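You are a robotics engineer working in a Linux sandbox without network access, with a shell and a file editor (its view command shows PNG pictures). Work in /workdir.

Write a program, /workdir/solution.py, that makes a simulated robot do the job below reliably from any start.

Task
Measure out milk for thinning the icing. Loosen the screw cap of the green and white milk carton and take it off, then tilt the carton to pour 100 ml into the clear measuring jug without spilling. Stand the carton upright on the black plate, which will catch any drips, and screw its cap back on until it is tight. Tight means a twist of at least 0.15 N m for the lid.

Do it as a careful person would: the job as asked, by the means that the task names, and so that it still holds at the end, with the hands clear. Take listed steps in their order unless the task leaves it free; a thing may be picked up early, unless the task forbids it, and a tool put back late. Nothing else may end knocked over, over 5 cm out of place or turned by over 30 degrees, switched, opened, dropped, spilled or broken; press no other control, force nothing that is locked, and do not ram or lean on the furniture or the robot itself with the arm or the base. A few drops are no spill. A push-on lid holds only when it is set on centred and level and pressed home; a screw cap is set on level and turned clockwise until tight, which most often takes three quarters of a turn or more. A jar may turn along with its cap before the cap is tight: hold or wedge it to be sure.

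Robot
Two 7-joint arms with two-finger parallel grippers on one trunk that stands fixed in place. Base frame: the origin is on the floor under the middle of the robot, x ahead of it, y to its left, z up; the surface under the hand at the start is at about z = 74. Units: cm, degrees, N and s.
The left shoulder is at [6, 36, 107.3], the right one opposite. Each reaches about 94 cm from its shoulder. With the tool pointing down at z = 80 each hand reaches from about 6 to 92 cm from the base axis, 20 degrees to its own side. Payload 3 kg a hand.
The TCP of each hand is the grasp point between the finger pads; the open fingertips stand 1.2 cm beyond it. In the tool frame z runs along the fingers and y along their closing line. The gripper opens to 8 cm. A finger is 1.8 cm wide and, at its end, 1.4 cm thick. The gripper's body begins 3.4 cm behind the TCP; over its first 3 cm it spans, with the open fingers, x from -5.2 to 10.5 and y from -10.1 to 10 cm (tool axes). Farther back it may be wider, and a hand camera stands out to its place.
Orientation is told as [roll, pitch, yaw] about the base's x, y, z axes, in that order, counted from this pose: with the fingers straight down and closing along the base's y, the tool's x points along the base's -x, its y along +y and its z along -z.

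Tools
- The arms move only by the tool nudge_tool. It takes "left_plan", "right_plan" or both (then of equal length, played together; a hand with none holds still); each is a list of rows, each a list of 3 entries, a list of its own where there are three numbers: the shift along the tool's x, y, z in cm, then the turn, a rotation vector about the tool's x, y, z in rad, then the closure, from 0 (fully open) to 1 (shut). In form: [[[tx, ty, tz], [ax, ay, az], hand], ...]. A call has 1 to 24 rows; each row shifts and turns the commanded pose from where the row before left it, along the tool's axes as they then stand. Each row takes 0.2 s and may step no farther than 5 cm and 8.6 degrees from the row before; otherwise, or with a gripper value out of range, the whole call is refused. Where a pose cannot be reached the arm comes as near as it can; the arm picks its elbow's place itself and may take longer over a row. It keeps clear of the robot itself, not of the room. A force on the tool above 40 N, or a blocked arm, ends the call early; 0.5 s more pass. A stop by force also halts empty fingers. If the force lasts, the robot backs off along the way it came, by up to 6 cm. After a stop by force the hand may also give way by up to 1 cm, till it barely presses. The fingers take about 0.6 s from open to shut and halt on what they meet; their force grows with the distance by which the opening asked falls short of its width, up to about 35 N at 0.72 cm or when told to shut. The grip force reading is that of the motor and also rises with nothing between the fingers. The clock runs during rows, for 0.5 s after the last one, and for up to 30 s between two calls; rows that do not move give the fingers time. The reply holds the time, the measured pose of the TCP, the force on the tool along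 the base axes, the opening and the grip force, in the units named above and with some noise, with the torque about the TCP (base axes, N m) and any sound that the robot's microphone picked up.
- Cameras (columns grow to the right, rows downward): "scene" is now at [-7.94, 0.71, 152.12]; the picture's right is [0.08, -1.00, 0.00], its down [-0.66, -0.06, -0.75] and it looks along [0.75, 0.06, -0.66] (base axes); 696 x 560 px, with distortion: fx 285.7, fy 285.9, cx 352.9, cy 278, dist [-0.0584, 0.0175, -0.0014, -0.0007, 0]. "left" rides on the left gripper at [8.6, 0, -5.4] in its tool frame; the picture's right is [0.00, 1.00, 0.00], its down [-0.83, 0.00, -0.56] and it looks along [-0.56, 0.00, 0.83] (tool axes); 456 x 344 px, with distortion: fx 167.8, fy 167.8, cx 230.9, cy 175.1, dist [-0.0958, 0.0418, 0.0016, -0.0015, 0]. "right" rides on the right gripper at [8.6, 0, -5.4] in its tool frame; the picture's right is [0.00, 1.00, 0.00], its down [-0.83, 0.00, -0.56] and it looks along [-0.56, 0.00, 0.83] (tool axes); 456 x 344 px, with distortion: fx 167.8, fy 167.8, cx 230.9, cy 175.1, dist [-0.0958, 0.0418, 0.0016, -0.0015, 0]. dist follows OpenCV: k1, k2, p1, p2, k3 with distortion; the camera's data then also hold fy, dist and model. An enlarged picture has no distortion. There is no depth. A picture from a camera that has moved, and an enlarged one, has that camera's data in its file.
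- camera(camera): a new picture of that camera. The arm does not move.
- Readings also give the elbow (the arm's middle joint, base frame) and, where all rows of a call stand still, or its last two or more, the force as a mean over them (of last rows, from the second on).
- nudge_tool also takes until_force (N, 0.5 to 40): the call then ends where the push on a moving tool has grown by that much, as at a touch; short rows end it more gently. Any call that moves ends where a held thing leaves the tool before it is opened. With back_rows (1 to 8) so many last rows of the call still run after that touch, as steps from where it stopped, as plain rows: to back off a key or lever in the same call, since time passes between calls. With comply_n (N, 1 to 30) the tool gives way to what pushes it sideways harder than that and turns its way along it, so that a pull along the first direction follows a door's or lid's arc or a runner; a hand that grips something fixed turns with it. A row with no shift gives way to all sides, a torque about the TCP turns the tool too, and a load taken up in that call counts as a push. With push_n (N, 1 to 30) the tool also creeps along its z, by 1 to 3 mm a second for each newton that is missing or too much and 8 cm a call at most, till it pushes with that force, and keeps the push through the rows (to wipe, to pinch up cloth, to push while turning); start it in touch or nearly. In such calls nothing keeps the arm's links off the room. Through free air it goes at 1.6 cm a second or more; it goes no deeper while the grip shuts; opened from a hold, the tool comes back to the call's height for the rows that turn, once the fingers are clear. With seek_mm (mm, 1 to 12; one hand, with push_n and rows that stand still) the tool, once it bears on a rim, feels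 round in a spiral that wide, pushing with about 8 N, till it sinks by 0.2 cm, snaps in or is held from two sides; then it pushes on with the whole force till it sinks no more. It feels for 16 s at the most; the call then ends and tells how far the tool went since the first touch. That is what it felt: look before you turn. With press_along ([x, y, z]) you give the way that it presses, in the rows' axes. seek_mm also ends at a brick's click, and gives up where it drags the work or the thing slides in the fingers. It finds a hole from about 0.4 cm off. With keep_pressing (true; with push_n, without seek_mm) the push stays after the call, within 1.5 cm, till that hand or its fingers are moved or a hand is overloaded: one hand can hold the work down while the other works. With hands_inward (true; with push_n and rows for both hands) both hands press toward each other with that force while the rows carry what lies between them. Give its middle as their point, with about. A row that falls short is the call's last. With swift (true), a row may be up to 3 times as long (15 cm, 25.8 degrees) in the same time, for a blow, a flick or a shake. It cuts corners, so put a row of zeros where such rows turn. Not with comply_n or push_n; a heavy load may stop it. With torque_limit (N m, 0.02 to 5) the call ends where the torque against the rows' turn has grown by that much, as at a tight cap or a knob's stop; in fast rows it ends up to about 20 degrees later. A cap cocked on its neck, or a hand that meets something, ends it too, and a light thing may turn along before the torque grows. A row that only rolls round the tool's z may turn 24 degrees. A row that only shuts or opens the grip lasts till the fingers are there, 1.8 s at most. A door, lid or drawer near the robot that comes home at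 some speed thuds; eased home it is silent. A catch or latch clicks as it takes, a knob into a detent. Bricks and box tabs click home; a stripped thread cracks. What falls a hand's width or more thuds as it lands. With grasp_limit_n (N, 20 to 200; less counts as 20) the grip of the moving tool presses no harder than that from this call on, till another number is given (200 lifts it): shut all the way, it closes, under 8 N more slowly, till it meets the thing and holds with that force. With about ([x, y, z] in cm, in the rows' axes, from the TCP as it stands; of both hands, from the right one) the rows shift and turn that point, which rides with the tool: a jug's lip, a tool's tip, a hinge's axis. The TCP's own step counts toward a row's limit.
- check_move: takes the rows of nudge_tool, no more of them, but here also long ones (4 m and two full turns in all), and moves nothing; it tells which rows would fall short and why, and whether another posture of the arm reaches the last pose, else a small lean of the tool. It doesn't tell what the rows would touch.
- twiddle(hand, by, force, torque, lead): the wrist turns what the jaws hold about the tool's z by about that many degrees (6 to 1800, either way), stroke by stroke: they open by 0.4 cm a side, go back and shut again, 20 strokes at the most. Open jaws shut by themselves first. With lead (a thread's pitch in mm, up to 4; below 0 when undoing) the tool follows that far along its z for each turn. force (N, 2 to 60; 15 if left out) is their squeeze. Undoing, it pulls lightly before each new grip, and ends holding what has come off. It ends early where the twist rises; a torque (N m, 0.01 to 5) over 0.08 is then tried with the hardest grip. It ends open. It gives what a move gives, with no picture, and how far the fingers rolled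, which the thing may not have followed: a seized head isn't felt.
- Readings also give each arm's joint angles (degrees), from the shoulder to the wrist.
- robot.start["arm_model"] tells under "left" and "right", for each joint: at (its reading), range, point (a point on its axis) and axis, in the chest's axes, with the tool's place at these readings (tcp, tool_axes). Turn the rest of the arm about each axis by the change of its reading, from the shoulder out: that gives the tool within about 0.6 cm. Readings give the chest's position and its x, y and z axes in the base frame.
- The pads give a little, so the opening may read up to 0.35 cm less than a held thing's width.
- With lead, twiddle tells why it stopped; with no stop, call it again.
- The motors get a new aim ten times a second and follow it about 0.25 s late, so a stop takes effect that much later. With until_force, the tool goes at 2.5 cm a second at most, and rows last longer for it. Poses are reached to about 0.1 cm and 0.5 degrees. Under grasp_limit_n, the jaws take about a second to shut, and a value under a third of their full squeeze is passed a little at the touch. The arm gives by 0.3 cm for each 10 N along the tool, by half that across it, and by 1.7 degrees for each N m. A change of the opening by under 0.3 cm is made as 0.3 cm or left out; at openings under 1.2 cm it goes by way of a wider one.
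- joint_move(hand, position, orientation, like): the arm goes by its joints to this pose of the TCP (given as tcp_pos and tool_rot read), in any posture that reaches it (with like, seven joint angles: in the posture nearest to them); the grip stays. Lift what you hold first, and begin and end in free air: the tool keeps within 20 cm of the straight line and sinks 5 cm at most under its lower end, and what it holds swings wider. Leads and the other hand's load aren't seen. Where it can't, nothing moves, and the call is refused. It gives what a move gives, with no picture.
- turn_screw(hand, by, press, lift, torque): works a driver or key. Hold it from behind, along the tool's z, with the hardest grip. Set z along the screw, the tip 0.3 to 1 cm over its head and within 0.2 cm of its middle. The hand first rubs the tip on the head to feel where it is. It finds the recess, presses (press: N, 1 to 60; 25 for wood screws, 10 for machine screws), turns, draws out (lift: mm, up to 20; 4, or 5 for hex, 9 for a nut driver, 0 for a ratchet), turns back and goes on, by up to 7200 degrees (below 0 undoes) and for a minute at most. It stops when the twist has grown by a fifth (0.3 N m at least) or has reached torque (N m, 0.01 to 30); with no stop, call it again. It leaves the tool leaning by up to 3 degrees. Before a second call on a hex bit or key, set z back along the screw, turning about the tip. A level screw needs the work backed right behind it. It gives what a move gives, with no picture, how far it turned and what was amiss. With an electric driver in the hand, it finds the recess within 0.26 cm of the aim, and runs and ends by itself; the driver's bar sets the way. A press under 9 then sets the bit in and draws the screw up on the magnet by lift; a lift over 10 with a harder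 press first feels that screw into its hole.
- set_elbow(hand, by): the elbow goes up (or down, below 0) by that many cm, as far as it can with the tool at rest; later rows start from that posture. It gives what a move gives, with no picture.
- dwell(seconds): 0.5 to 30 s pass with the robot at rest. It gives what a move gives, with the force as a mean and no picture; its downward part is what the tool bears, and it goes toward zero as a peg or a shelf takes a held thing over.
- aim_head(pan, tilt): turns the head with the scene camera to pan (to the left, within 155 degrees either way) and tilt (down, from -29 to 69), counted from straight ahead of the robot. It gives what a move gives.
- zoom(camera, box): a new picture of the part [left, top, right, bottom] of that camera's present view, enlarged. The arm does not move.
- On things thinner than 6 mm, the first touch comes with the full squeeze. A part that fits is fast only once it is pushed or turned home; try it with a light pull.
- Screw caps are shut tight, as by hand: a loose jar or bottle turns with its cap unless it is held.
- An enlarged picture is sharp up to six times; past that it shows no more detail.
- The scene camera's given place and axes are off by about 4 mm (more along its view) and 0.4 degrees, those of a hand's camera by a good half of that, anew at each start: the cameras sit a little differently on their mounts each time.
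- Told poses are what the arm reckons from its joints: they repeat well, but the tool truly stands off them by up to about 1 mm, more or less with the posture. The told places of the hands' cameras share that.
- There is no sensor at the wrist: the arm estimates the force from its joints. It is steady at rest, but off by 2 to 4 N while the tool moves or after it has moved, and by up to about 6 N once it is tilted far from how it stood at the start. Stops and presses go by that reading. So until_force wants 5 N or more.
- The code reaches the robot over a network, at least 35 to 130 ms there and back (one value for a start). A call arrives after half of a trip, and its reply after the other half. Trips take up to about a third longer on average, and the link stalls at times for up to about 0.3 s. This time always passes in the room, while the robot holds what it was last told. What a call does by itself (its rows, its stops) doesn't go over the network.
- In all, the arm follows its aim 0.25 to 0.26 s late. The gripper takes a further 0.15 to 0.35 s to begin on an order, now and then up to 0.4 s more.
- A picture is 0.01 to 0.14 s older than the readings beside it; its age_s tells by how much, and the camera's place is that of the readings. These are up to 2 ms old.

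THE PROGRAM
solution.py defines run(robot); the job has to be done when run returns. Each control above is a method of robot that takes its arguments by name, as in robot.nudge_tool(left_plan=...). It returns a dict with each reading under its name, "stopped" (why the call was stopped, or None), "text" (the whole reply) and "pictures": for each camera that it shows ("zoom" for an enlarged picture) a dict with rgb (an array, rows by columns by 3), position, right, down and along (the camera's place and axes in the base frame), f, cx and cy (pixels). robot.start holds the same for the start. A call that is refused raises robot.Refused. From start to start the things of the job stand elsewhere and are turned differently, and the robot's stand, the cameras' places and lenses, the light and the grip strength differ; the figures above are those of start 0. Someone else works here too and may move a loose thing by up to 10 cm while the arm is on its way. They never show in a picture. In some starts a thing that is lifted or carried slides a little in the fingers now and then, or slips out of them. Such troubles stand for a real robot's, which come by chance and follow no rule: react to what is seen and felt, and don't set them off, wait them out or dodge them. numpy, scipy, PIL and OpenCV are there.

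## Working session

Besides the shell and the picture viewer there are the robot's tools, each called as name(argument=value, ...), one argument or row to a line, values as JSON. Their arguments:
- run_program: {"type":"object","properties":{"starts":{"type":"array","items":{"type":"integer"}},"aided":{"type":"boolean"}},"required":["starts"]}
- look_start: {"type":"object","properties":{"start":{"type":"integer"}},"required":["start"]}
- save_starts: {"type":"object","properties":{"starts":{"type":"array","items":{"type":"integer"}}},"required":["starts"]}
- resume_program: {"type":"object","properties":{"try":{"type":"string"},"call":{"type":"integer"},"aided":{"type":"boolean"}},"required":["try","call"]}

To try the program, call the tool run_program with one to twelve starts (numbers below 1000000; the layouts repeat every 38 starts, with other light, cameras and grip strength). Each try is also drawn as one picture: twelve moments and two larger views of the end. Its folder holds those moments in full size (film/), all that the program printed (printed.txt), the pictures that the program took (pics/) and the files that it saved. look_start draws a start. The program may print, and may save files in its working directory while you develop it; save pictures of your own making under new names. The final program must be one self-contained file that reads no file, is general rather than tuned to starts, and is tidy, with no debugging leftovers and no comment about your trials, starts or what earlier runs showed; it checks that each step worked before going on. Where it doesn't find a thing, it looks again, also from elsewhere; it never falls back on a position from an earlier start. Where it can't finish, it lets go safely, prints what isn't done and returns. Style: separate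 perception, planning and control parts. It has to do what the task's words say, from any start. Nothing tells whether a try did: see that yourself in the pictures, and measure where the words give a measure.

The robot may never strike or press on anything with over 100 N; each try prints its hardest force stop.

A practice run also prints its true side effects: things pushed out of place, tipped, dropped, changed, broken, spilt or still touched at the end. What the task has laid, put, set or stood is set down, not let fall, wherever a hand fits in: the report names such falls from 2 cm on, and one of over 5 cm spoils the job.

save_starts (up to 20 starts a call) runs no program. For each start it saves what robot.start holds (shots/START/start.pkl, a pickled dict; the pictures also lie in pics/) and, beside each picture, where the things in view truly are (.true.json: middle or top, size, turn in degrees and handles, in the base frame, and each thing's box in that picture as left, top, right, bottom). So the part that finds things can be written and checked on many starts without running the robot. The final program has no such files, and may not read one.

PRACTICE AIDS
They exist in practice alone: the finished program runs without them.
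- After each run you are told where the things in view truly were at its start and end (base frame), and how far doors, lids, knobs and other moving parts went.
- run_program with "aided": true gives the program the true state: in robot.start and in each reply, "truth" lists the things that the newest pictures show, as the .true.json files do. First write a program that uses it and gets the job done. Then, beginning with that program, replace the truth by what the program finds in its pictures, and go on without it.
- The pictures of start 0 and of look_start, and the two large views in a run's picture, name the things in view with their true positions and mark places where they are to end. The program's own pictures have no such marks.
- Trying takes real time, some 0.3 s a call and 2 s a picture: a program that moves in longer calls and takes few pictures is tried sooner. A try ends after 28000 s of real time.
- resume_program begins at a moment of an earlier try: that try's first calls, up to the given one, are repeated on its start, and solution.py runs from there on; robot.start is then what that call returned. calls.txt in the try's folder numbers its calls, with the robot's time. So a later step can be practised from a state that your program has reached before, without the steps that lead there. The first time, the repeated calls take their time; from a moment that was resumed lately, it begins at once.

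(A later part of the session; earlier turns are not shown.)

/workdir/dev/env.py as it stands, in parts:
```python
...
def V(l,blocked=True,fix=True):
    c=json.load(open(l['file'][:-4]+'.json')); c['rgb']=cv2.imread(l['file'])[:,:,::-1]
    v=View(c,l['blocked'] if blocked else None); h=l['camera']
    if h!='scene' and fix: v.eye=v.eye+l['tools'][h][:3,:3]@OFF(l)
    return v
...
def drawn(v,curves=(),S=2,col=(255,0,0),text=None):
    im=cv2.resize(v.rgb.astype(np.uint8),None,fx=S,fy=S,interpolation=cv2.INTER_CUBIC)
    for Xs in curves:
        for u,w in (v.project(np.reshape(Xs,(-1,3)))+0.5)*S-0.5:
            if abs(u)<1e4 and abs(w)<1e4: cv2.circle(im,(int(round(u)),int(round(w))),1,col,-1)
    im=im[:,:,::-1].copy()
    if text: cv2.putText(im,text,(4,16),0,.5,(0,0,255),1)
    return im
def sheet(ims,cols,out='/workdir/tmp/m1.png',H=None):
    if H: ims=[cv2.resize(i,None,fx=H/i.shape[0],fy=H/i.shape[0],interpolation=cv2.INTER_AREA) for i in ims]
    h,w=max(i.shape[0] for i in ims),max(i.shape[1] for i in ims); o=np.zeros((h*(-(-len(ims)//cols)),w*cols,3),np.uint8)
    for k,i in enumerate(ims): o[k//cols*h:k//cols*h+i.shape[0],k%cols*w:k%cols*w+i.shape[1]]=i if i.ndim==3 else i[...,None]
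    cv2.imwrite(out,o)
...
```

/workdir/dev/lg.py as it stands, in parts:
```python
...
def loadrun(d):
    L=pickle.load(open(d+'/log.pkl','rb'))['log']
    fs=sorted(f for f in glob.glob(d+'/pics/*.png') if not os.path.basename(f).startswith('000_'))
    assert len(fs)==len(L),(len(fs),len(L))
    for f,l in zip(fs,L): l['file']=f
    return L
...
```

```bash
cd /workdir; sed -n 1,420p src/d_act.py
```

```text
# ===================================================================== CONTROL
FREE_AIR = (4.0, 7.0)       # cm and degrees for each row of 0.2 s
CAREFUL = (2.0, 4.0)
CREEP = (0.8, 2.0)
FEEL = (0.15, 1.0)
MAX_SLIDE = 1.3             # a carton that has slid farther in the fingers is gripped anew
NEAR_LOOK = 6.0             # the right hand's last look at the carton is from this far
CAP_TORQUE = 0.3            # N m, twice what counts as tight
THREAD_PITCH = 3.0          # mm
CAP_CLOSURE = 0.38          # leaves the left fingers about a centimetre from either side of the cap
LOST_HOLD = "left the tool"         # in the reason for a stop; the left arm then goes on without the cap


class Slipped(Exception):
    """The carton no longer sits in the fingers as the plan needs it."""


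class Rig:
    """The robot's controls, in terms of poses in the base frame."""

    def __init__(self, robot):
        self.robot, self.state = robot, dict(robot.start)
        self.closure = {"left": 0.0, "right": 0.0}
        self.cameras = {name: View(picture) for name, picture in robot.start["pictures"].items()}
        self.mounts = {hand: np.linalg.inv(self.tool(hand)) @ pose(self.cameras[hand].eye, self.cameras[hand].axes)
                       for hand in self.closure}
        self.offsets = {hand: camera_offset(self.cameras[hand], self.tool(hand)) for hand in self.closure}

    def call(self, name, **arguments):
        reply = getattr(self.robot, name)(**arguments)
        self.state.update(reply)
        return reply

    def tool(self, hand):
        rotation = Rotation.from_euler("xyz", self.state[hand + "_tool_rot"], degrees=True).as_matrix()
        return pose(self.state[hand + "_tcp_pos"], rotation @ FINGERS_DOWN)

    def joints(self, hand):
        return np.array(self.state[hand + "_joint angles"], float)

    def opening(self, hand):
        return float(self.state[hand + "_opening"])

    def play(self, hand, poses, **options):
        """One call with a row for each pose; tells why it stopped early, if it did."""
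        last, rows = self.tool(hand), []
        for goal in poses:
            step = np.linalg.inv(last) @ goal
            rows.append([place_of(step).tolist(), rotation_vector(step[:3, :3]).tolist(), self.closure[hand]])
            last = goal
        stop = self.call("nudge_tool", **{hand + "_plan": rows}, **options)["stopped"]
        if hand == "left" and LOST_HOLD in (stop or ""):
            nearest = np.argmin([sum(separation(self.tool(hand), goal)) for goal in poses])
            return self.play(hand, poses[nearest:], **options)
        return stop

    def legs(self, hand, route, pace, rows=20):
        """The route cut into calls of evenly long rows, each eased in and out."""
        knots, marks = [self.tool(hand), *route], [0.0]
        for start, end in zip(knots, knots[1:]):
            distance, angle = separation(start, end)
            marks.append(marks[-1] + max(distance / pace[0], angle / pace[1], 1e-3))
        bounds = np.linspace(0, marks[-1], 1 + int(np.ceil(marks[-1] / rows)))
        for begin, end in zip(bounds, bounds[1:]):
            count = int(np.ceil(end - begin))
            speeds = np.r_[0.3, 0.7, np.ones(count - 2), 0.7, 0.3] if count > 2 else np.r_[0.5, np.ones(count - 1), 0.5]
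            places = np.interp(begin + (end - begin) * np.cumsum(speeds) / speeds.sum(), marks, np.arange(len(knots)))
            spans = np.minimum(places.astype(int), len(route) - 1)
            yield [blend(knots[i], knots[i + 1], place - i) for i, place in zip(spans, places)]

    def travel(self, hand, route, pace=FREE_AIR, **options):
        """Moves through the poses; tells why it stopped early, if it did."""
        for leg in self.legs(hand, route, pace):
            stop = self.play(hand, leg, **options)
            if stop:
                return stop
            distance, angle = separation(self.tool(hand), leg[-1])
            if distance > 0.8 or angle > 3:
                return f"it fell {distance:.1f} cm and {angle:.0f} degrees short"
        return None

    def move(self, hand, route, pace=FREE_AIR):
        stop = self.travel(hand, route, pace)
        if stop:
            raise Trouble(f"the {hand} arm did not get through: {stop}")

    def grip(self, hand, closure):
        self.closure[hand] = closure
        self.call("nudge_tool", **{hand + "_plan": [[[0, 0, 0], [0, 0, 0], closure]] * 3})
        return self.opening(hand)

    def swing(self, hand, goal, posture):
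        """Goes by the joints, from high up; where the robot finds no way, it asks again from a little nearer."""
        for _ in range(5):
            try:
                stop = self.call("joint_move", hand=hand, position=place_of(goal).tolist(), like=np.asarray(posture).tolist(),
                                 orientation=roll_pitch_yaw(goal[:3, :3] @ FINGERS_DOWN))["stopped"]
            except self.robot.Refused as refusal:
                stop, start = str(refusal), self.tool(hand)
                self.travel(hand, [shifted(start, at_height(place_of(goal) - place_of(start), 9.0) / 3)])
                continue
            if not stop:
                return
            if LOST_HOLD not in stop:
                break
        raise Trouble(f"the {hand} arm did not get through: {stop}")

    def wait(self, seconds):
        self.call("dwell", seconds=seconds)

    def view_of(self, camera, picture, blocked):
        view = View(picture, blocked)
        if camera in self.offsets:
            view.eye += self.tool(camera)[:3, :3] @ self.offsets[camera]
        return view

    def picture(self, camera, blocked=None):
        self.cameras[camera] = self.view_of(camera, self.call("camera", camera=camera)["pictures"][camera], blocked)
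        return self.cameras[camera]

    def close_up(self, camera, points, blocked=None):
        """An enlarged picture of the part of the view that holds the points."""
        view = copy.copy(self.cameras[camera])
        if camera in self.mounts:
            mount = self.tool(camera) @ self.mounts[camera]
            view.eye, view.axes = place_of(mount), mount[:3, :3]
        pixels = np.clip(view.project(points), 0, view.size)
        half = view.size * np.clip((np.ptp(pixels, axis=0) / view.size).max(), 1 / 6, 1) / 2
        middle = np.clip((pixels.min(0) + pixels.max(0)) / 2, half, view.size - half)
        box = [int(round(edge)) for edge in (*(middle - half), *(middle + half))]
        return self.view_of(camera, self.call("zoom", camera=camera, box=box)["pictures"]["zoom"], blocked)


def around(centre, radius, low, high):
    """Points that span an upright cylinder."""
    return np.vstack([ring(centre + height * Z, radius, np.arange(0, 360, 30)) for height in (low, high)])


class Job:
    def __init__(self, robot):
        self.rig, self.planner = Rig(robot), Planner(robot.start)
        self.carton = self.jug = self.plate = self.bare = None
        self.hold = self.watch = None       # while the right hand has the carton
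        self.misses = 0                     # approaches in a row that did not find the carton's face
        self.track, self.tilt = None, 0.0   # while the carton is tilted
        self.onset = GAUGE_TILT             # the greatest tilt so far
        self.gauge, self.poured = None, 0.0
        self.cap = None                     # the cap's pose while it is known to lie on the table
        self.not_caps = []                  # places where a close look found no cap
        self.to_do = {self.uncap: "take the cap off", self.pour: "pour 100 ml",
                      self.stand_on_plate: "stand the carton on the plate", self.recap: "screw the cap on tight"}

    def run(self):
        self.survey()
        for step in list(self.to_do):
            self.persist(step)
        for _ in range(3):
            self.back_off()
            if self.stands_on_plate():
                return
            self.to_do[self.stand_on_plate] = "stand the carton on the plate"
            self.persist(self.stand_on_plate)
        raise Trouble("the carton does not stay on the plate")

    def persist(self, step):
        """Tries a step, each time with the carton in the right hand, till it tells that it has worked."""
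        for _ in range(8):
            try:
                if self.hold is None:
                    self.take_carton()
                if step():
                    del self.to_do[step]
                    return
            except Slipped:
                self.let_go()
        raise Trouble("several attempts failed")

    # ---------------------------------------------------------------- looking
    def right_balls(self):
        return self.planner.right.shape(self.rig.joints("right"), self.hold)

    def obstacles(self, camera):
        """Balls for all that may stand between a camera and the table."""
        balls = [self.planner.left.shape(self.rig.joints("left"))] if camera != "left" else []
        balls += [self.right_balls()] if camera != "right" else []
        if camera != "scene":
            side = self.rig.opening(camera) / 2 + 0.7
            fingers = np.array([(0, y, z) for y in (-side, side) for z in (0.4, -1.2, -2.8)])
            balls.append(np.c_[carry(self.rig.tool(camera), fingers), np.full(len(fingers), 1.7)])
        return np.vstack(balls)

    def close_up(self, camera, points):
        return self.rig.close_up(camera, points, self.obstacles(camera))

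    def ground(self, place):
        """The height of what a thing at that place stands on."""
        on_plate = np.linalg.norm(place[:2] - self.plate.foot[:2]) < PLATE_RADIUS - 1
        return TABLE + PLATE_FLOOR * on_plate

    def room(self, places):
        """How much free table lies round each of the places."""
        gaps = [self.bare(places), self.jug.distance(places + 8 * Z), self.plate.distance(places + Z)]
        if self.cap is not None:
            gaps.append(np.linalg.norm(places - place_of(self.cap), axis=1) - 3 * CAP_RADIUS)
        return np.min(gaps, axis=0)

    def survey(self):
        """Finds the carton, the jug and the plate, looking from other places if need be."""
        self.rig.call("aim_head", pan=-8.0, tilt=45.0)
        for shift in ((0, 0, 0), (9, 5, 4), (-4, -8, 6)):
            for hand, goal in SURVEY_POSES.items():
                self.rise(hand)
                self.rig.move(hand, [shifted(goal, shift)])
            self.rig.picture("scene")
            views = [self.close_up("scene", WORK_CORNERS)]
            views += [self.rig.picture(hand, self.obstacles(hand)) for hand in SURVEY_POSES]
            carton = find_carton(views)
            if carton is None:
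                continue
            for view in views:
                view.blocked = np.vstack([view.blocked, carton.balls()])
            plate, jug = find_plate(views), find_jug(views)
            if plate is None or jug is None:
                continue
            details = [self.close_up(camera, around(jug.foot, HANDLE_REACH + 2, 0, JUG_HEIGHT))
                       for camera in ("scene", "left", "right")]
            for view in details:
                view.blocked = np.vstack([view.blocked, carton.balls()])
            jug = fit_jug(details, jug)
            if jug is not None:
                for view in views:
                    view.blocked = np.vstack([view.blocked, jug.balls()])
                self.jug, self.plate, self.bare = jug, plate, bare_table(views, carton, plate)
                self.carton = Carton(at_height(carton.foot, self.ground(carton.foot)), carton.yaw)
                return
        raise Trouble("the carton, the jug and the plate were not all found")

    def look_again(self, thing, radius, height, find, fit, doubt):
        """The jug or the plate, as the scene camera has it or else the left one from above; the same
        object if it is found within doubt of where it was."""
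        outline, round_it = around(thing.foot, radius, 0, height), around(thing.foot, radius + 12, 0, height)
        found = find([self.close_up("scene", round_it)], thing.foot)
        if found is not None and np.linalg.norm(found.foot - thing.foot) < doubt + 0.6:
            return thing
        for attempt in range(4):
            self.park_left()
            routes = self.planner.lookouts(self.rig.joints("left"), outline, self.right_balls())
            if attempt >= len(routes):
                break
            self.rig.move("left", routes[attempt])
            found = find([self.close_up("left", round_it)], thing.foot)
            if found is not None:
                outline = around(found.foot, radius + 2, 0, height)
                found = fit([self.close_up(camera, outline) for camera in ("left", "scene")], found)
            if found is not None:
                return thing if np.linalg.norm(found.foot - thing.foot) < doubt else found
        return None

    def look_at_jug(self):
        return self.look_again(self.jug, HANDLE_REACH, JUG_HEIGHT, find_jug, fit_jug, 1.2)

    def look_at_plate(self):
        return self.look_again(self.plate, PLATE_RADIUS, PLATE_RIM, find_plate, fit_plate, 1.8)

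    def rise(self, hand):
        start = self.rig.tool(hand)
        if start[2, 3] < READY_Z - 0.5:
            stop = self.rig.travel(hand, [raised_to(start, READY_Z)])
            if self.rig.tool(hand)[2, 3] < CROSS_Z:
                raise Trouble(f"the {hand} hand did not get clear: {stop}")

    def park_left(self):
        """Out of the way, and in the posture that the plans start from."""
        rig, planner = self.rig, self.planner
        if np.abs(rig.joints("left") - planner.parked_joints).max() < 10:
            return
        self.rise("left")
        if planner.parking_gap(rig.joints("left"), self.right_balls()) < ARM_GAP:
            start = rig.tool("left")
            rig.move("left", [pose(place_of(blend(start, LEFT_PARK, 0.5)), start[:3, :3])])
        rig.swing("left", LEFT_PARK, planner.parked_joints)

    def unwind_left(self):
        """Turns the left hand about its fingers to the middle of its last joint's range."""
        start, by = self.rig.tool("left"), -20.0 - self.rig.joints("left")[6]
        if abs(by) > 45:
            self.rig.move("left", [start @ pose(np.zeros(3), turn(Z, -by * part)) for part in (0.5, 1)])

    # ------------------------------------------------------------- the carton
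    def needs(self):
        return [step in self.to_do for step in (self.pour, self.stand_on_plate)]

    def take_carton(self):
        """Ends with a low grasp of the standing carton from which the rest of the job can be done."""
        self.park_left()
        for _ in range(10):
            final = self.planner.final_grasp(self.carton, self.jug, self.plate, *self.needs())
            grasp = final or self.planner.any_grasp(self.carton, self.jug, self.plate)
            if grasp is None:
                raise Trouble("no grasp of the carton is in reach")
            if self.grasp_carton(grasp):
                if final or not any(self.needs()):
                    return
                self.shift_carton()
        raise Trouble("the carton could not be gripped")

    def grasp_carton(self, grasp):
        """False, with the hand up and clear, if the carton wasn't where the plan had it."""
        rig, planned, heading = self.rig, self.carton, grasp.heading
        ready = raised_to(grasp_pose(planned.foot, heading, grasp.height, STAND_OFF), READY_Z)
        if np.abs(rig.joints("right") - grasp.ready).max() > 12:
            clear = self.planner.swing_gap(rig.joints("right"), grasp.ready, [planned, self.jug]) > 4
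            if not clear:
                rig.move("right", [shifted(rig.tool("right"), 8 * Z)])
            rig.swing("right", ready if clear else shifted(ready, 10 * Z), grasp.ready)
        for z in (READY_Z, planned.foot[2] + CAP_TOP + LOOK_GAP):
            rig.move("right", [raised_to(grasp_pose(self.carton.foot, heading, grasp.height, STAND_OFF), z)])
            seen = self.look_at_carton()
            heading = grasp.heading + wrap(self.carton.yaw - grasp.heading, 90)
            if not seen or np.linalg.norm(self.carton.foot - planned.foot) > 1.2 or abs(heading - grasp.heading) > 6:
                self.rise("right")
                return False
        rig.move("right", [raised_to(grasp_pose(self.carton.foot, heading, grasp.height, STAND_OFF), z)])
        return self.close_in(heading, grasp.height, ((STAND_OFF, CAREFUL), (NEAR_LOOK, CREEP)))

    def close_in(self, heading, height, stages):
        """Grips the carton after a look at its face from each stand-off; else backs off and gives False."""
        rig, foot = self.rig, self.carton.foot
        for back, pace in stages:
            stop = rig.travel("right", [grasp_pose(foot, heading, height, back)], pace)
            foot = None if stop else fit_face(rig.picture("right"), foot, heading, max(0.5, 0.8 - 0.15 * self.misses))
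            if foot is None:
                self.misses += 1
                return self.back_off()
        foot = foot + (0.2 if height == GRIP_HEIGHT else -0.4) * towards(heading)      # the palm meets it only low down
        self.carton, self.misses = Carton(foot, heading), 0
        route = [grasp_pose(foot, heading, height, back), grasp_pose(foot, heading, height, 1.0)]
        if rig.travel("right", route, CREEP, until_force=8.0):
            return self.back_off()
        rig.travel("right", [grasp_pose(foot, heading, height)], (0.25, 1.0), until_force=10.0)
        if abs(rig.grip("right", 1.0) - 2 * CARTON_HALF) > 0.35:
            return self.back_off()
        self.hold = hold_at(height)
        self.watch = SlideWatch(rig.picture("right"), rig.tool("right"), self.hold)
        return True

    def look_at_carton(self):
        """From above, with the right camera; if it isn't in view there, by a new survey, and gives False."""
        rig = self.rig
        found = find_carton([rig.picture("right", self.obstacles("right"))], self.carton.foot)
        if found is not None:
            found = Carton(at_height(found.foot, self.ground(found.foot)), found.yaw)
            found = fit_carton([self.close_up("right", around(found.foot, 6.5, CARTON_TOP, CAP_TOP))], found)
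        if found is None:
            self.clear_right()
            self.survey()
            self.park_left()
            return False
        self.carton = found
        return True

    def clear_right(self):
        """Takes the empty right hand up and out of the way."""
        self.rig.move("right", [raised_to(self.rig.tool("right"), READY_Z + 6)])
        self.rig.swing("right", SURVEY_POSES["right"], (0, -20, 0, 125, 0, 80, 0))

    def back_off(self):
        """Opens the right hand and takes it back and up, away from the standing carton."""
        rig = self.rig
        self.park_left()
        rig.grip("right", 0.0)
        self.hold = self.watch = None
        tool = rig.tool("right")
        ahead = towards(heading_of(tool[:3, 2]))
        back = np.clip(STAND_OFF - (self.carton.foot - place_of(tool)) @ ahead, 0, STAND_OFF)
        clear = shifted(tool, -back * ahead)
        rig.move("right", [clear], CREEP)
        rig.move("right", [pose(at_height(place_of(clear), READY_Z), level_hand(heading_of(ahead)))])
        return False

    def check_hold(self, strict=True):
        """Measures how the carton sits in the fingers now."""
        rig = self.rig
        if abs(rig.opening("right") - 2 * CARTON_HALF) > 0.6:
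            foot = place_of(rig.tool("right") @ self.hold)
            self.carton = Carton(at_height(foot, self.ground(foot)), self.carton.yaw)
            self.hold = self.watch = None
            raise Slipped
        slide = self.watch and self.watch.slide(rig.picture("right"), rig.tool("right"))
        if slide is not None:
            self.hold = shifted(self.watch.hold, -slide * X)
        elif self.watch and self.track is None:       # it may have slid till it bears
            foot = place_of(rig.tool("right") @ self.hold)
            self.hold, self.watch = shifted(self.hold, -np.clip(foot[2] - self.ground(foot), 0, 6) * X), None
        if strict and (slide is None or slide > MAX_SLIDE):
            raise Slipped

    def carry_along(self, route, strict=True):
        """Carries the carton in short legs and looks after each how it sits."""
        for leg in self.rig.legs("right", route, CAREFUL, rows=7):
            stop = self.rig.play("right", leg)
            self.check_hold(strict)
            if stop or separation(self.rig.tool("right"), leg[-1])[0] > 1.5:
                raise Trouble(f"the carton did not get through: {stop or 'out of reach'}")

    def set_down(self, foot, heading):
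        """Lowers the carton upright till it bears, and lets it settle between the opened fingers."""
        rig = self.rig
        for _ in range(3):
            self.check_hold(strict=False)
            goal = standing_pose(foot, heading, self.hold)
            rig.move("right", [raised_to(goal, max(rig.tool("right")[2, 3], goal[2, 3]))], CREEP)
            if not rig.travel("right", [shifted(goal, -(1.5 if self.watch else 7.5) * Z)], CREEP, until_force=7.0):
                raise Trouble("the carton met nothing to stand on")
            if rig.tool("right")[2, 3] < goal[2, 3] + 0.9:
                break
        rig.grip("right", 0.0)
        self.carton, self.hold, self.watch = Carton(foot, heading), None, None

    def shift_carton(self):
```

```bash
cd /workdir; sed -n 421,790p src/d_act.py
```

```text
        """Stands the carton on a free spot and lets go of it."""
        way = self.planner.onto_free_spot(self.rig.joints("right"), self.hold, self.jug, self.plate, self.room, self.needs())
        if way is None:
            raise Trouble("there is no free spot for the carton")
        foot = at_height(place_of(way.route[-1] @ self.hold), TABLE)
        self.carry_along(way.route[:-1], strict=self.watch is not None)
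        self.set_down(foot, way.heading)
        self.back_off()

    def let_go(self):
        """Stands the carton where it is if it can stand there, else on a free spot, and leaves it."""
        self.bring_upright()
        self.park_left()
        try:
            if self.hold is not None:
                self.check_hold(strict=False)
                held = self.rig.tool("right") @ self.hold
                foot = at_height(place_of(held), self.ground(place_of(held)))
                known = min(np.linalg.norm(foot - self.carton.foot) + 2, np.linalg.norm(foot - self.plate.foot)) < 3.5
                if not known and self.room(foot[None])[0] < 5.0:
                    self.watch = None
                    return self.shift_carton()
                self.set_down(foot, heading_of(held[:3, 0]))
        except Slipped:
            pass
        self.back_off()

    # ---------------------------------------------------------------- the cap
    def neck_view(self):
        view = self.rig.close_up("left", around(self.carton.foot, 5.5, CARTON_TOP, CAP_TOP))
        flange = fit_flange(view, self.carton.foot)
        if flange is None:
            raise Trouble("the carton's neck was not seen")
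        return view, flange

    def find_neck(self, wrists):
        """Corrects the carton's place by its neck. That is seen from above with the hand turned
        two ways, which takes out the error in the camera's mount."""
        rig = self.rig
        for _ in range(3):
            foot, equations, readings = self.carton.foot, [], []
            for wrist in wrists:
                goal = pose(foot + (CAP_TOP + LOOK_GAP) * Z, down_hand(self.planner.left_bearing(foot) + wrist))
                rig.move("left", self.planner.across(rig.tool("left"), goal))
                equations.append(np.c_[np.eye(2), rig.tool("left")[:2, :2]])
                readings.append(self.neck_view()[1][:2])
            middle = np.linalg.lstsq(np.vstack(equations), np.concatenate(readings), rcond=None)[0][:2]
            self.carton = Carton(at_height(middle, foot[2]), self.carton.yaw)
            if np.linalg.norm(self.carton.foot - foot) < 1.0:
                return
        raise Trouble("the carton's neck was not found")

    def has_cap(self):
        return self.rig.closure["left"] == 1.0 and abs(self.rig.opening("left") - 2 * CAP_RADIUS) < 0.35

    def held_cap(self):
        """The cap's middle in the left hand's axes; None unless it sits level between the pads."""
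        tool = self.rig.tool("left")
        seen = cap_in_hand(self.rig.close_up("left", carry(tool, around(np.zeros(3), 2.3, -0.8, 2.0))), tool)
        if seen is None or abs(seen[0][0]) > 0.45 or not 0.2 < seen[0][2] < 1.25 or abs(seen[1] - 2) > 6:
            return None
        return seen[0]

    def unscrew(self, shown):
        """From above the cap, under which so much neck shows: grips it, undoes it and lifts it."""
        rig = self.rig
        over = rig.tool("left")
        over = pose(at_height(self.carton.foot, over[2, 3]), over[:3, :3])
        grasp = raised_to(over, self.carton.foot[2] + CAP_TOP + 0.1 + max(0.0, shown - NECK_SHUT))
        rig.closure["left"] = 0.0
        rig.move("left", [over, grasp], CREEP)
        rig.grip("left", 1.0)
        if self.has_cap() and not rig.call("twiddle", hand="left", by=-720.0, force=35.0, lead=-THREAD_PITCH)["stopped"]:
            rig.closure["left"] = 0.0               # the cap may have lain loose on the neck
            rig.move("left", [raised_to(rig.tool("left"), grasp[2, 3])], CREEP)
            rig.grip("left", 1.0)
        if not self.has_cap() or rig.travel("left", [raised_to(rig.tool("left"), over[2, 3])], CREEP, until_force=8.0):
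            rig.grip("left", 0.0)
            rig.move("left", [raised_to(rig.tool("left"), over[2, 3])], CREEP)
        self.unwind_left()

    def uncap(self):
        self.find_neck((10, -90))
        shown = neck_shown(*self.neck_view())
        if shown > NECK_BARE:       # the cap has been lost
            self.search_cap()
            return True
        self.unscrew(shown)
        if self.has_cap():
            self.put_cap_down()
        return self.has_cap() or self.cap is not None

    def put_cap_down(self):
        """Stands the cap on the table; it stays in the hand if no free spot is found."""
        rig, planner = self.rig, self.planner
        way = self.hold is not None and planner.onto_plate(rig.joints("right"), self.hold, self.plate, self.jug)
        route = planner.to_cap_spot(rig.joints("left"), rig.joints("right"), self.carton, self.jug, self.room,
                                    lambda spot: not way or planner.reaches_after(way, self.hold, spot, self.jug))
        if route is None:
            return
        rig.move("left", route[:-1] + [shifted(route[-1], 0.8 * Z)], CAREFUL)
        rig.travel("left", [shifted(route[-1], -0.3 * Z)], FEEL, until_force=6.0)
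        if rig.tool("left")[2, 3] > route[-1][2, 3] + 0.45:       # that isn't the table
            return rig.move("left", [route[-2]], CAREFUL)
        rig.play("left", [shifted(rig.tool("left"), 0.4 * Z)])
        rig.grip("left", CAP_CLOSURE)
        self.cap = pose(place_of(route[-1]) - PICK_HEIGHT * Z)
        rig.move("left", [shifted(route[-1], LOOK_GAP * Z)], CREEP)
        rig.grip("left", 0.0)
        if not self.look_at_cap():
            self.cap = None
        self.rise("left")

    def look_at_cap(self):
        """With the left camera, from close above."""
        place = place_of(self.cap)
        for radius in (4.0, MAY_MOVE):
            cap = find_cap(self.rig.close_up("left", around(place, radius, 0, 1)), place, self.ground)
            if cap is not None:
                self.cap = cap
                return True
        return False

    def search_cap(self):
        """Seeks the cap on the whole table, from the head and from several places of the left hand."""
        rig, self.cap = self.rig, None
        for attempt in range(5):
            self.park_left()
            camera = "left" if attempt else "scene"
            if attempt:
                targets = around(at_height(self.carton.foot, TABLE) + 14 * towards(90.0 * attempt), 10.0, 0, 1)
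                for route in self.planner.lookouts(rig.joints("left"), targets, self.right_balls())[:1]:
                    rig.move("left", route)
            view = rig.picture(camera) if attempt else rig.close_up(camera, WORK_CORNERS)
            places = np.array([place for _, place in cap_like(view, None)]).reshape(-1, 3)
            for place in spread(places, np.linalg.norm(places - self.carton.foot, axis=1), 2.0):
                if self.planner.left_reaches(place) and all(np.linalg.norm(place - other) > 3 for other in self.not_caps):
                    self.cap = find_cap(rig.close_up(camera, around(place, 5.0, 0, 1)), place, self.ground)
                    if self.cap is not None:
                        return self.park_left()
        self.park_left()

    def way_to_cap(self):
        """The left hand's way down to the cap; the right hand gives way if it hides the cap or bars the way."""
        rig = self.rig
        for last in (False, True):
            if self.cap is None:
                self.search_cap()
            if self.cap is not None:
                self.rise("left")
                route = self.planner.down_to(rig.joints("left"), place_of(self.cap), [self.carton, self.jug],
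                                             self.planner.right.shape(rig.joints("right")))
                if route is not None:
                    return route
            if not last:
                self.let_go()
                self.clear_right()
        raise Trouble("the cap was not found" if self.cap is None else "the cap lies out of reach")

    def pick_cap(self):
        """Ends with the cap in the left hand, higher than the carton."""
        rig = self.rig
        for _ in range(8):
            rig.closure["left"] = 0.0
            route, expected = self.way_to_cap(), self.cap
            rig.move("left", route[:-1] + [shifted(route[-1], LOOK_GAP * Z)])
            if not self.look_at_cap():
                self.not_caps.append(place_of(expected))
                self.cap = None
            elif separation(self.cap, expected)[0] < 1.2:
                grasp = pose(place_of(self.cap) + PICK_HEIGHT * Z, route[-1][:3, :3])
                rig.closure["left"] = CAP_CLOSURE
                rig.move("left", [shifted(grasp, 3.0 * Z), shifted(grasp, 1.2 * Z)], CREEP)
                rig.travel("left", [shifted(grasp, 0.1 * Z)], FEEL, until_force=6.0)
                rig.grip("left", 1.0)
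                if self.has_cap() and self.held_cap() is not None:
                    rig.move("left", [raised_to(grasp, CROSS_Z)], CAREFUL)
                    self.unwind_left()
                    if self.has_cap():
                        self.cap = None
                        return
                rig.grip("left", 0.0)
        raise Trouble("the cap could not be picked up")

    def recap(self):
        """Screws the cap on; if it then isn't down and tight, takes it off again."""
        rig = self.rig
        if not self.has_cap():
            self.pick_cap()
        if self.hold is None:
            return False
        self.find_neck((-80, 20))
        held, over = self.held_cap(), rig.tool("left")
        stop = None
        if held is not None:
            stop = self.screw_on(held)
        elif self.has_cap():
            self.put_cap_down()
            return False
        rig.grip("left", 0.0)
        rig.move("left", [raised_to(rig.tool("left"), over[2, 3])], CREEP)
        shown = neck_shown(*self.neck_view())
        if shown < NECK_SHUT + 0.17 and "rose to the torque" in (stop or ""):
            return True
        if shown < NECK_BARE:
            self.unscrew(shown)
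        return False

    def screw_on(self, held):
        """Sets the cap on the lip, feels it down onto the thread and turns it; tells why the turning stopped."""
        rig = self.rig
        level = down_hand(heading_of(-rig.tool("left")[:3, 0]))
        on_lip = pose(self.carton.foot + (LIP_HEIGHT + CAP_HEIGHT / 2 + held[2]) * Z, level)
        for over in (1.0, 0.4):
            rig.move("left", [shifted(on_lip, over * Z)], CREEP)
        for width in (3.5, 5.0):
            rig.play("left", [rig.tool("left")] * 12, push_n=6.0, seek_mm=width)
            if rig.tool("left")[2, 3] < on_lip[2, 3] - 0.2:
                break
        felt = place_of(rig.tool("left"))
        rig.play("left", [pose(at_height((felt + place_of(on_lip)) / 2, felt[2]), level)] * 2)
        for _ in range(2):
            stop = rig.call("twiddle", hand="left", by=540.0, force=15.0, lead=THREAD_PITCH, torque=CAP_TORQUE)["stopped"]
            if stop:
                break
        return stop

    # --------------------------------------------------------------- the pour
    def pour(self):
        rig = self.rig
        self.park_left()
        self.jug = self.look_at_jug() or self.jug
        pour, gauge_route = self.planner.pour_with_gauge(rig.joints("right"), self.hold, self.jug, self.plate)
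        if pour is None:
            raise Slipped
        self.park_left()
        self.carry_along(pour.route)
        seen = find_jug([self.close_up("scene", around(self.jug.foot, HANDLE_REACH + 12, 0, JUG_HEIGHT))], self.jug.foot)
        if seen is not None and np.linalg.norm(seen.foot - self.jug.foot) > 2.5:
            return False
        rig.move("left", gauge_route)
        self.track = pour.track
        self.carry_along([self.track.pose_at(self.jug, self.hold, 0.0)])
        self.tilt_to(GAUGE_TILT, CAREFUL)
        self.gauge = LevelGauge(self.level_view(), self.jug)
        in_place = self.gauge.contrast > 0.38
        if in_place:
            self.meter_out()
        self.bring_upright()
        return in_place

    def level_view(self):
        return self.rig.close_up("left", around(self.jug.foot, JUG_FOOT_RADIUS + 2.0, -0.5, 4.0))

    def tilt_to(self, tilt, pace, watched=True):
        """Follows the pouring track; on the way up, in stages with a look at the carton after each."""
        while abs(tilt - self.tilt) > 1e-3:
            stage = self.tilt + np.clip(tilt - self.tilt, -60, 15)
            tilts = np.linspace(self.tilt, stage, 2 + int(abs(stage - self.tilt) / 3))[1:]
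            self.rig.move("right", [self.track.pose_at(self.jug, self.hold, t) for t in tilts], pace)
            self.tilt = stage
            if watched:
                self.check_hold(strict=self.poured == 0)

    def bring_upright(self):
        if self.track is not None and self.hold is not None:
            self.tilt_to(0.0, CAREFUL, watched=False)
            self.rig.move("right", [shifted(self.rig.tool("right"),
                                            WAIT_GAP * towards(self.track.heading + 90 * self.track.side))], CAREFUL)
        self.track, self.tilt = None, 0.0

    def meter_out(self):
        """Pours till just short of the mark, lets the milk settle and tops it up."""
        self.run_to(TARGET_ML - 9)
        for _ in range(5):
            self.tilt_to(self.onset - 8, CAREFUL, watched=False)
            self.rig.wait(4.0)
            self.poured = self.gauge.read(self.level_view())
            if self.poured > TARGET_ML - 4.5:
                break
            self.run_to(TARGET_ML - 5)
        if abs(self.poured - TARGET_ML) > 12:
            print(f"The jug holds about {self.poured:.0f} ml instead of {TARGET_ML:.0f}.")

    def run_to(self, ml):
        """Tilts in steps that each let out a known amount, until the level is at ml."""
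        weighed = self.poured
        while self.poured < ml:
            if self.onset >= MAX_TILT:
                raise Trouble(f"the carton ran dry at {self.poured:.0f} ml")
            if weighed > self.poured + 45:
                raise Trouble("milk leaves the carton but doesn't show in the jug")
            if self.tilt < self.onset:
                self.tilt_to(self.onset - 2, (1.0, 1.5), watched=False)
            self.onset = tilt_to_pour(self.onset, np.clip(0.6 * (ml + 3 - self.poured), 6, 33))
            self.tilt_to(self.onset, (0.6, np.interp(self.onset, (55, 72), (1.5, 0.4))))
            weighed += self.watch_level(ml)

    def watch_level(self, ml):
        """Reads the level until it has stopped rising or is at ml. Gives the weight, in ml,
        that the carton has clearly lost meanwhile."""
        readings, forces = [self.poured], []
        for _ in range(10):
            self.rig.wait(1.0)
            forces.append(self.rig.state["right_mean force"][2])
            readings.append(self.gauge.read(self.level_view()))
            self.poured = readings[-1] if readings[-1] > ml + 3 else float(np.mean(readings[1:][-2:]))
            least = 4 if self.poured > 0 else 2 if self.tilt > 65 else 1
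            if self.poured >= ml or (len(forces) >= least and readings[-1] - readings[-1 - min(least, 3)] < 3):
                break
        lost = 100 * sum(step for step in np.diff(forces) if abs(step) < 0.3)       # a greater step is a slip
        return lost if lost > 7 else 0.0

    # ---------------------------------------------------------------- the end
    def stand_on_plate(self):
        """Picks the cap up first if the carton would then be in the way."""
        rig, planner = self.rig, self.planner
        self.park_left()
        self.plate = self.look_at_plate() or self.plate
        way = planner.onto_plate(rig.joints("right"), self.hold, self.plate, self.jug)
        if way is None:
            raise Slipped
        if self.recap in self.to_do and not self.has_cap():
            if self.cap is None:
                self.search_cap()
            if self.cap is not None and not planner.reaches_after(way, self.hold, place_of(self.cap), self.jug):
                self.pick_cap()
                self.rise("left")
            if self.hold is None:
                return False
        foot = place_of(way.route[-1] @ self.hold)
        if planner.in_the_way(rig.joints("left"), way, self.hold):
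            self.park_left()
        self.carry_along(way.route[:-1])
        if (self.look_at_plate() or self.plate) is not self.plate:
            return False
        self.set_down(foot, way.heading)
        self.close_in(way.heading, GRIP_HEIGHT, ((NEAR_LOOK, CREEP),))
        return True

    def stands_on_plate(self):
        self.look_at_carton()
        self.plate = self.look_at_plate() or self.plate
        return np.linalg.norm((self.carton.foot - self.plate.foot)[:2]) < 4.0

    def give_up(self):
        """Stands down whatever is held, as far as that still works."""
        steps = [self.bring_upright]
        if self.has_cap():
            steps += [lambda: self.rise("left"), self.put_cap_down]
        if self.hold is not None:
            steps.append(self.let_go)
        for step in steps:
            try:
                step()
            except (Trouble, Slipped, self.rig.robot.Refused) as trouble:
                print(f"While letting go: {trouble}")


def run(robot):
    job = Job(robot)
    try:
        job.run()
    except (Trouble, robot.Refused) as trouble:
        print(f"Not done: {', '.join(job.to_do.values()) or 'the last check'} ({trouble})")
        job.give_up()
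```

```bash
cd /workdir/dev; cat > q22.py <<'E'
from env import *
import sys
d='/workdir/runs/'+sys.argv[1]
L=[l for l in loadrun(d) if l['camera']=='left' and l['t']>float(sys.argv[2])]
print([(round(l['t']),l['kind']) for l in L])
sel=[L[0],L[len(L)//2],L[-7],L[-6],L[-3],L[-1]]
sheet([drawn(V(l),[],1,text='%.0f'%l['t']) for l in sel],3)
E
python3 q22.py 025_start126 150; cat lg.py; cat ../runs/025_start126/pics/000_left.json 2>/dev/null | head -50; ls ../runs/025_start126/pics | head
```

```text
[(152, 'zoom'), (157, 'zoom'), (161, 'zoom'), (166, 'zoom'), (167, 'zoom'), (172, 'zoom'), (173, 'zoom'), (177, 'zoom'), (179, 'zoom'), (183, 'zoom'), (184, 'zoom'), (188, 'zoom'), (190, 'zoom'), (193, 'zoom'), (195, 'zoom'), (198, 'zoom'), (200, 'zoom'), (203, 'zoom'), (205, 'zoom'), (208, 'zoom'), (210, 'zoom'), (214, 'zoom'), (215, 'zoom'), (219, 'zoom'), (220, 'zoom'), (222, 'zoom'), (224, 'zoom'), (227, 'zoom'), (229, 'zoom'), (232, 'zoom'), (234, 'zoom')]
import pickle,glob,os,json,numpy as np,cv2
def loadrun(d):
    L=pickle.load(open(d+'/log.pkl','rb'))['log']
    fs=sorted(f for f in glob.glob(d+'/pics/*.png') if not os.path.basename(f).startswith('000_'))
    assert len(fs)==len(L),(len(fs),len(L))
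    for f,l in zip(fs,L): l['file']=f
    return L
if __name__=='__main__':
    import sys
    for l in loadrun(sys.argv[1]): print(os.path.basename(l['file']),l['camera'],'/'.join(l['stack'][1:-1]))
{"position": [47.55, 23.39, 124.05], "right": [0.0044, 1.0, -0.0011], "down": [0.8262, -0.0031, 0.5635], "along": [0.5635, -0.0034, -0.8262], "f": 167.8, "cx": 230.9, "cy": 175.1, "fy": 167.8, "dist": [-0.0958, 0.0418, 0.0016, -0.0015, 0], "model": "radial", "age_s": 0.137}000_left.json
000_left.png
000_right.json
000_right.png
000_scene.json
000_scene.png
005_scene.json
005_scene.png
006_zoom.json
006_zoom.png
```

View /workdir/tmp/m1.png

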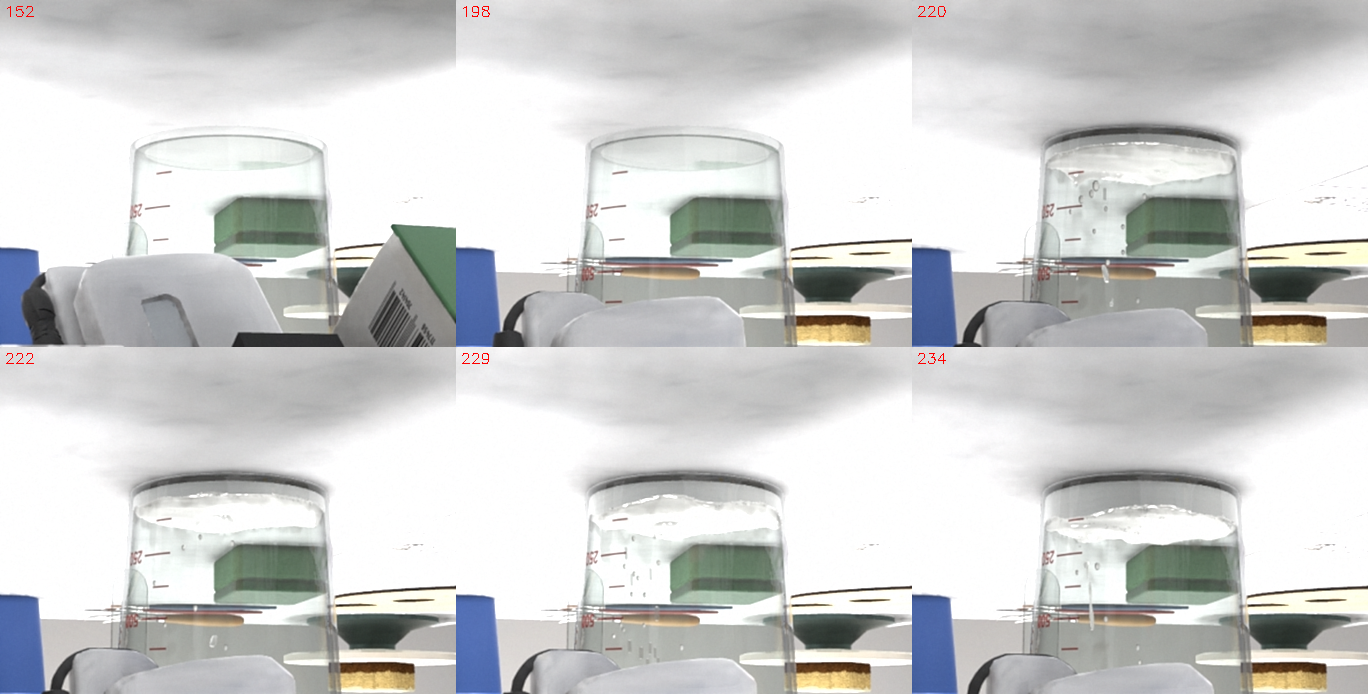

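```bash
cd /workdir/dev; cat dbg.py | head -120; python3 - <<'E'
from env import *
L=loadrun('/workdir/runs/025_start126')
print(L[-1].keys()); print([l['stack'] for l in L[-8:]])
E
```

```text
# ===== development layer =====
import pickle, time as _time, traceback
np.set_printoptions(precision=2, suppress=True, linewidth=220)
LOG=[]; JOB=[None]; VERBOSE=True
def _T():
    T={}
    for t in JOB[0].rig.state.get('truth',[]):
        if t['name']=='side plate' and t['size'][0]<19.5 or t['name']=='side plate' and t['centre'][1]>36: continue
        if t['name']=='lid' and t['size'][0]>4: continue
        T[t['name']]=t
    return T
LAST={}
def T(name):
    LAST.update(_T()); return LAST[name]
def true_carton():
    c=T('milk carton'); return Carton(at_height(c['centre'],c['foot_top_z'][0]),c['yaw'])
def true_jug():
    j=T('measuring jug'); return Jug(at_height(j['centre'],74)-1.75*towards(j['yaw']),j['yaw'])
def true_plate(): return Plate(at_height(T('side plate')['centre'],74))
_call=Rig.call
def call(self,name,**kw):
    r=_call(self,name,**kw)
    if 'truth' in r: LAST.update(_T())
    if r.get('pictures'):
        fr=[f.name for f in traceback.extract_stack()]; fr=fr[fr.index('run')+1:] if 'run' in fr else fr
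        j=JOB[0]
        LOG.append(dict(stack=fr,camera=kw.get('camera'),kind=name,truth=copy.deepcopy(LAST),t=self.state['time_s'],tools={h:self.tool(h) for h in self.closure},
            joints={h:self.joints(h) for h in self.closure},opening={h:self.opening(h) for h in self.closure},blocked=j.obstacles(kw.get('camera')),hold=j.hold,tilt=j.tilt,
            jug=j.jug and (j.jug.foot,j.jug.handle),carton=j.carton and (j.carton.foot,j.carton.yaw),plate=j.plate and j.plate.foot,cap=j.cap,offsets=self.offsets))
    elif name!='dwell':
        h=kw.get('hand') or ('left' if 'left_plan' in kw else 'right')
        if name!='aim_head' and (VERBOSE or r['stopped'] or name!='nudge_tool'):
            ex=[l for l in r['text'].split('\n') if not l.startswith(('left_','right_','chest','head','time_s','left joints','right joints'))]
            print('   ',name,r['time_s'],h,r[h+'_tcp_pos'],'q',np.round(r[h+'_joint angles']).astype(int),'F',r.get(h+'_mean force',r[h+'_ft_force']),'M',r[h+'_moment'],'o',r[h+'_opening'],ex or '')
    return r
Rig.call=call
def _trace(cls,name,show=None):
    f=getattr(cls,name)
    def g(self,*a,**k):
        try: r=f(self,*a,**k)
        except Exception as e:
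            if not getattr(e,'seen',0): print('!!',name,repr(e))
            e.seen=1; raise
        print('%6.1f'%JOB[0].rig.state['time_s'],name,show(self,a,r) if show else ''); return r
    setattr(cls,name,g)
def _tr(*names):
    o=[]
    for n in names:
        if n in LAST: t=LAST[n]; o.append('%s %s y%d t%d z%s'%(n[:4],t['centre'][:2],t['yaw'],t['tilt'],t['foot_top_z']))
    return ' TRUE '+'; '.join(o) if o else ''
_trace(Job,'survey',lambda s,a,r:'%s %s %s'%(s.carton,s.jug,s.plate)+_tr('milk carton','measuring jug','side plate'))
_trace(Job,'close_in',lambda s,a,r:'%s h%.1f -> %s %s'%(s.carton,a[1],r,s.rig.opening('right'))+_tr('milk carton'))
_trace(Job,'look_at_carton',lambda s,a,r:'%s %s'%(r,s.carton)+_tr('milk carton'))
_trace(Job,'look_at_jug',lambda s,a,r:'%s same %s %s'%(r,r is s.jug,np.round(FALL,2))+_tr('measuring jug'))
_trace(Job,'look_at_plate',lambda s,a,r:'%s same %s'%(r,r is s.plate)+_tr('side plate'))
_trace(Job,'find_neck',lambda s,a,r:'%s'%s.carton+_tr('milk carton','lid'))
_cap=lambda s,a,r:'%s %s %s'%(r,None if s.cap is None else (place_of(s.cap),s.cap[:3,2]),np.round(FALL,3))+_tr('lid')
for _n in ('look_at_cap','search_cap','pick_cap','put_cap_down','held_cap','unscrew','screw_on'): _trace(Job,_n,_cap)
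_trace(Job,'set_down',lambda s,a,r:'%s'%s.carton+_tr('milk carton'))
_trace(Planner,'in_the_way',lambda s,a,r:r); _trace(Job,'shift_carton'); _trace(Job,'let_go'); _trace(Job,'recap',lambda s,a,r:str(r)+_tr('milk carton','lid')); _trace(Job,'stands_on_plate',lambda s,a,r:r)
_trace(Job,'meter_out',lambda s,a,r:'%.1f ml at %.1f'%(s.poured,s.onset))
_trace(Job,'check_hold',lambda s,a,r:'foot %s change %.2f tilt %.1f'%(s.hold is not None and place_of(s.hold),FALL[0],s.tilt)+_tr('milk carton'))
_trace(LevelGauge,'read',lambda s,a,r:'%.1f ml tilt %.2f Fz %s'%(r,JOB[0].tilt,JOB[0].rig.state['right_mean force'][2]))
_trace(LevelGauge,'__init__',lambda s,a,r:'gauge contrast %.2f shift %s'%(s.contrast,s.foot-a[1].foot))
_trace(Planner,'pour_with_gauge',lambda s,a,r:r[0] and 'side %d heading %d detour %.1f'%(r[0].track.side,r[0].track.heading,r[0].track.detour))
def _ftrace(name):
    f=globals()[name]
    def g(*a,**k):
        r=f(*a,**k); print('       .',name,r,np.round(FALL,2)); return r
    globals()[name]=g
for _n in ('fit_face','neck_shown','cap_in_hand','find_jug'): _ftrace(_n)
def run(robot):
    job=Job(robot); JOB[0]=job
    try: job.run(); print('DONE')
    except (Trouble, robot.Refused) as trouble:
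        print(f"Not done: {', '.join(job.to_do.values())} ({trouble})")
        try: job.give_up()
        except Exception: traceback.print_exc()
    except Exception: print(traceback.format_exc()[-900:])
    pickle.dump(dict(log=LOG,arm_model=robot.start['arm_model'],chest=robot.start['chest position']),open('log.pkl','wb'))
    print(' '*2100+'.'); print('END',list(job.to_do.values()),'%.0f ml at %.1f'%(job.poured,job.onset),job.rig.state['time_s'])
dict_keys(['stack', 'camera', 'kind', 'truth', 't', 'tools', 'joints', 'opening', 'blocked', 'hold', 'tilt', 'jug', 'carton', 'plate', 'cap', 'offsets', 'file'])
[['run', 'persist', 'pour', 'g', 'meter_out', 'run_to', 'watch_level', 'level_view', 'close_up', 'call'], ['run', 'persist', 'pour', 'g', 'meter_out', 'run_to', 'tilt_to', 'g', 'check_hold', 'picture', 'call'], ['run', 'persist', 'pour', 'g', 'meter_out', 'run_to', 'watch_level', 'level_view', 'close_up', 'call'], ['run', 'persist', 'pour', 'g', 'meter_out', 'run_to', 'watch_level', 'level_view', 'close_up', 'call'], ['run', 'persist', 'pour', 'g', 'meter_out', 'run_to', 'tilt_to', 'g', 'check_hold', 'picture', 'call'], ['run', 'persist', 'pour', 'g', 'meter_out', 'run_to', 'watch_level', 'level_view', 'close_up', 'call'], ['run', 'persist', 'pour', 'g', 'meter_out', 'run_to', 'watch_level', 'level_view', 'close_up', 'call'], ['give_up', 'g', 'let_go', 'g', 'check_hold', 'picture', 'call']]
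```

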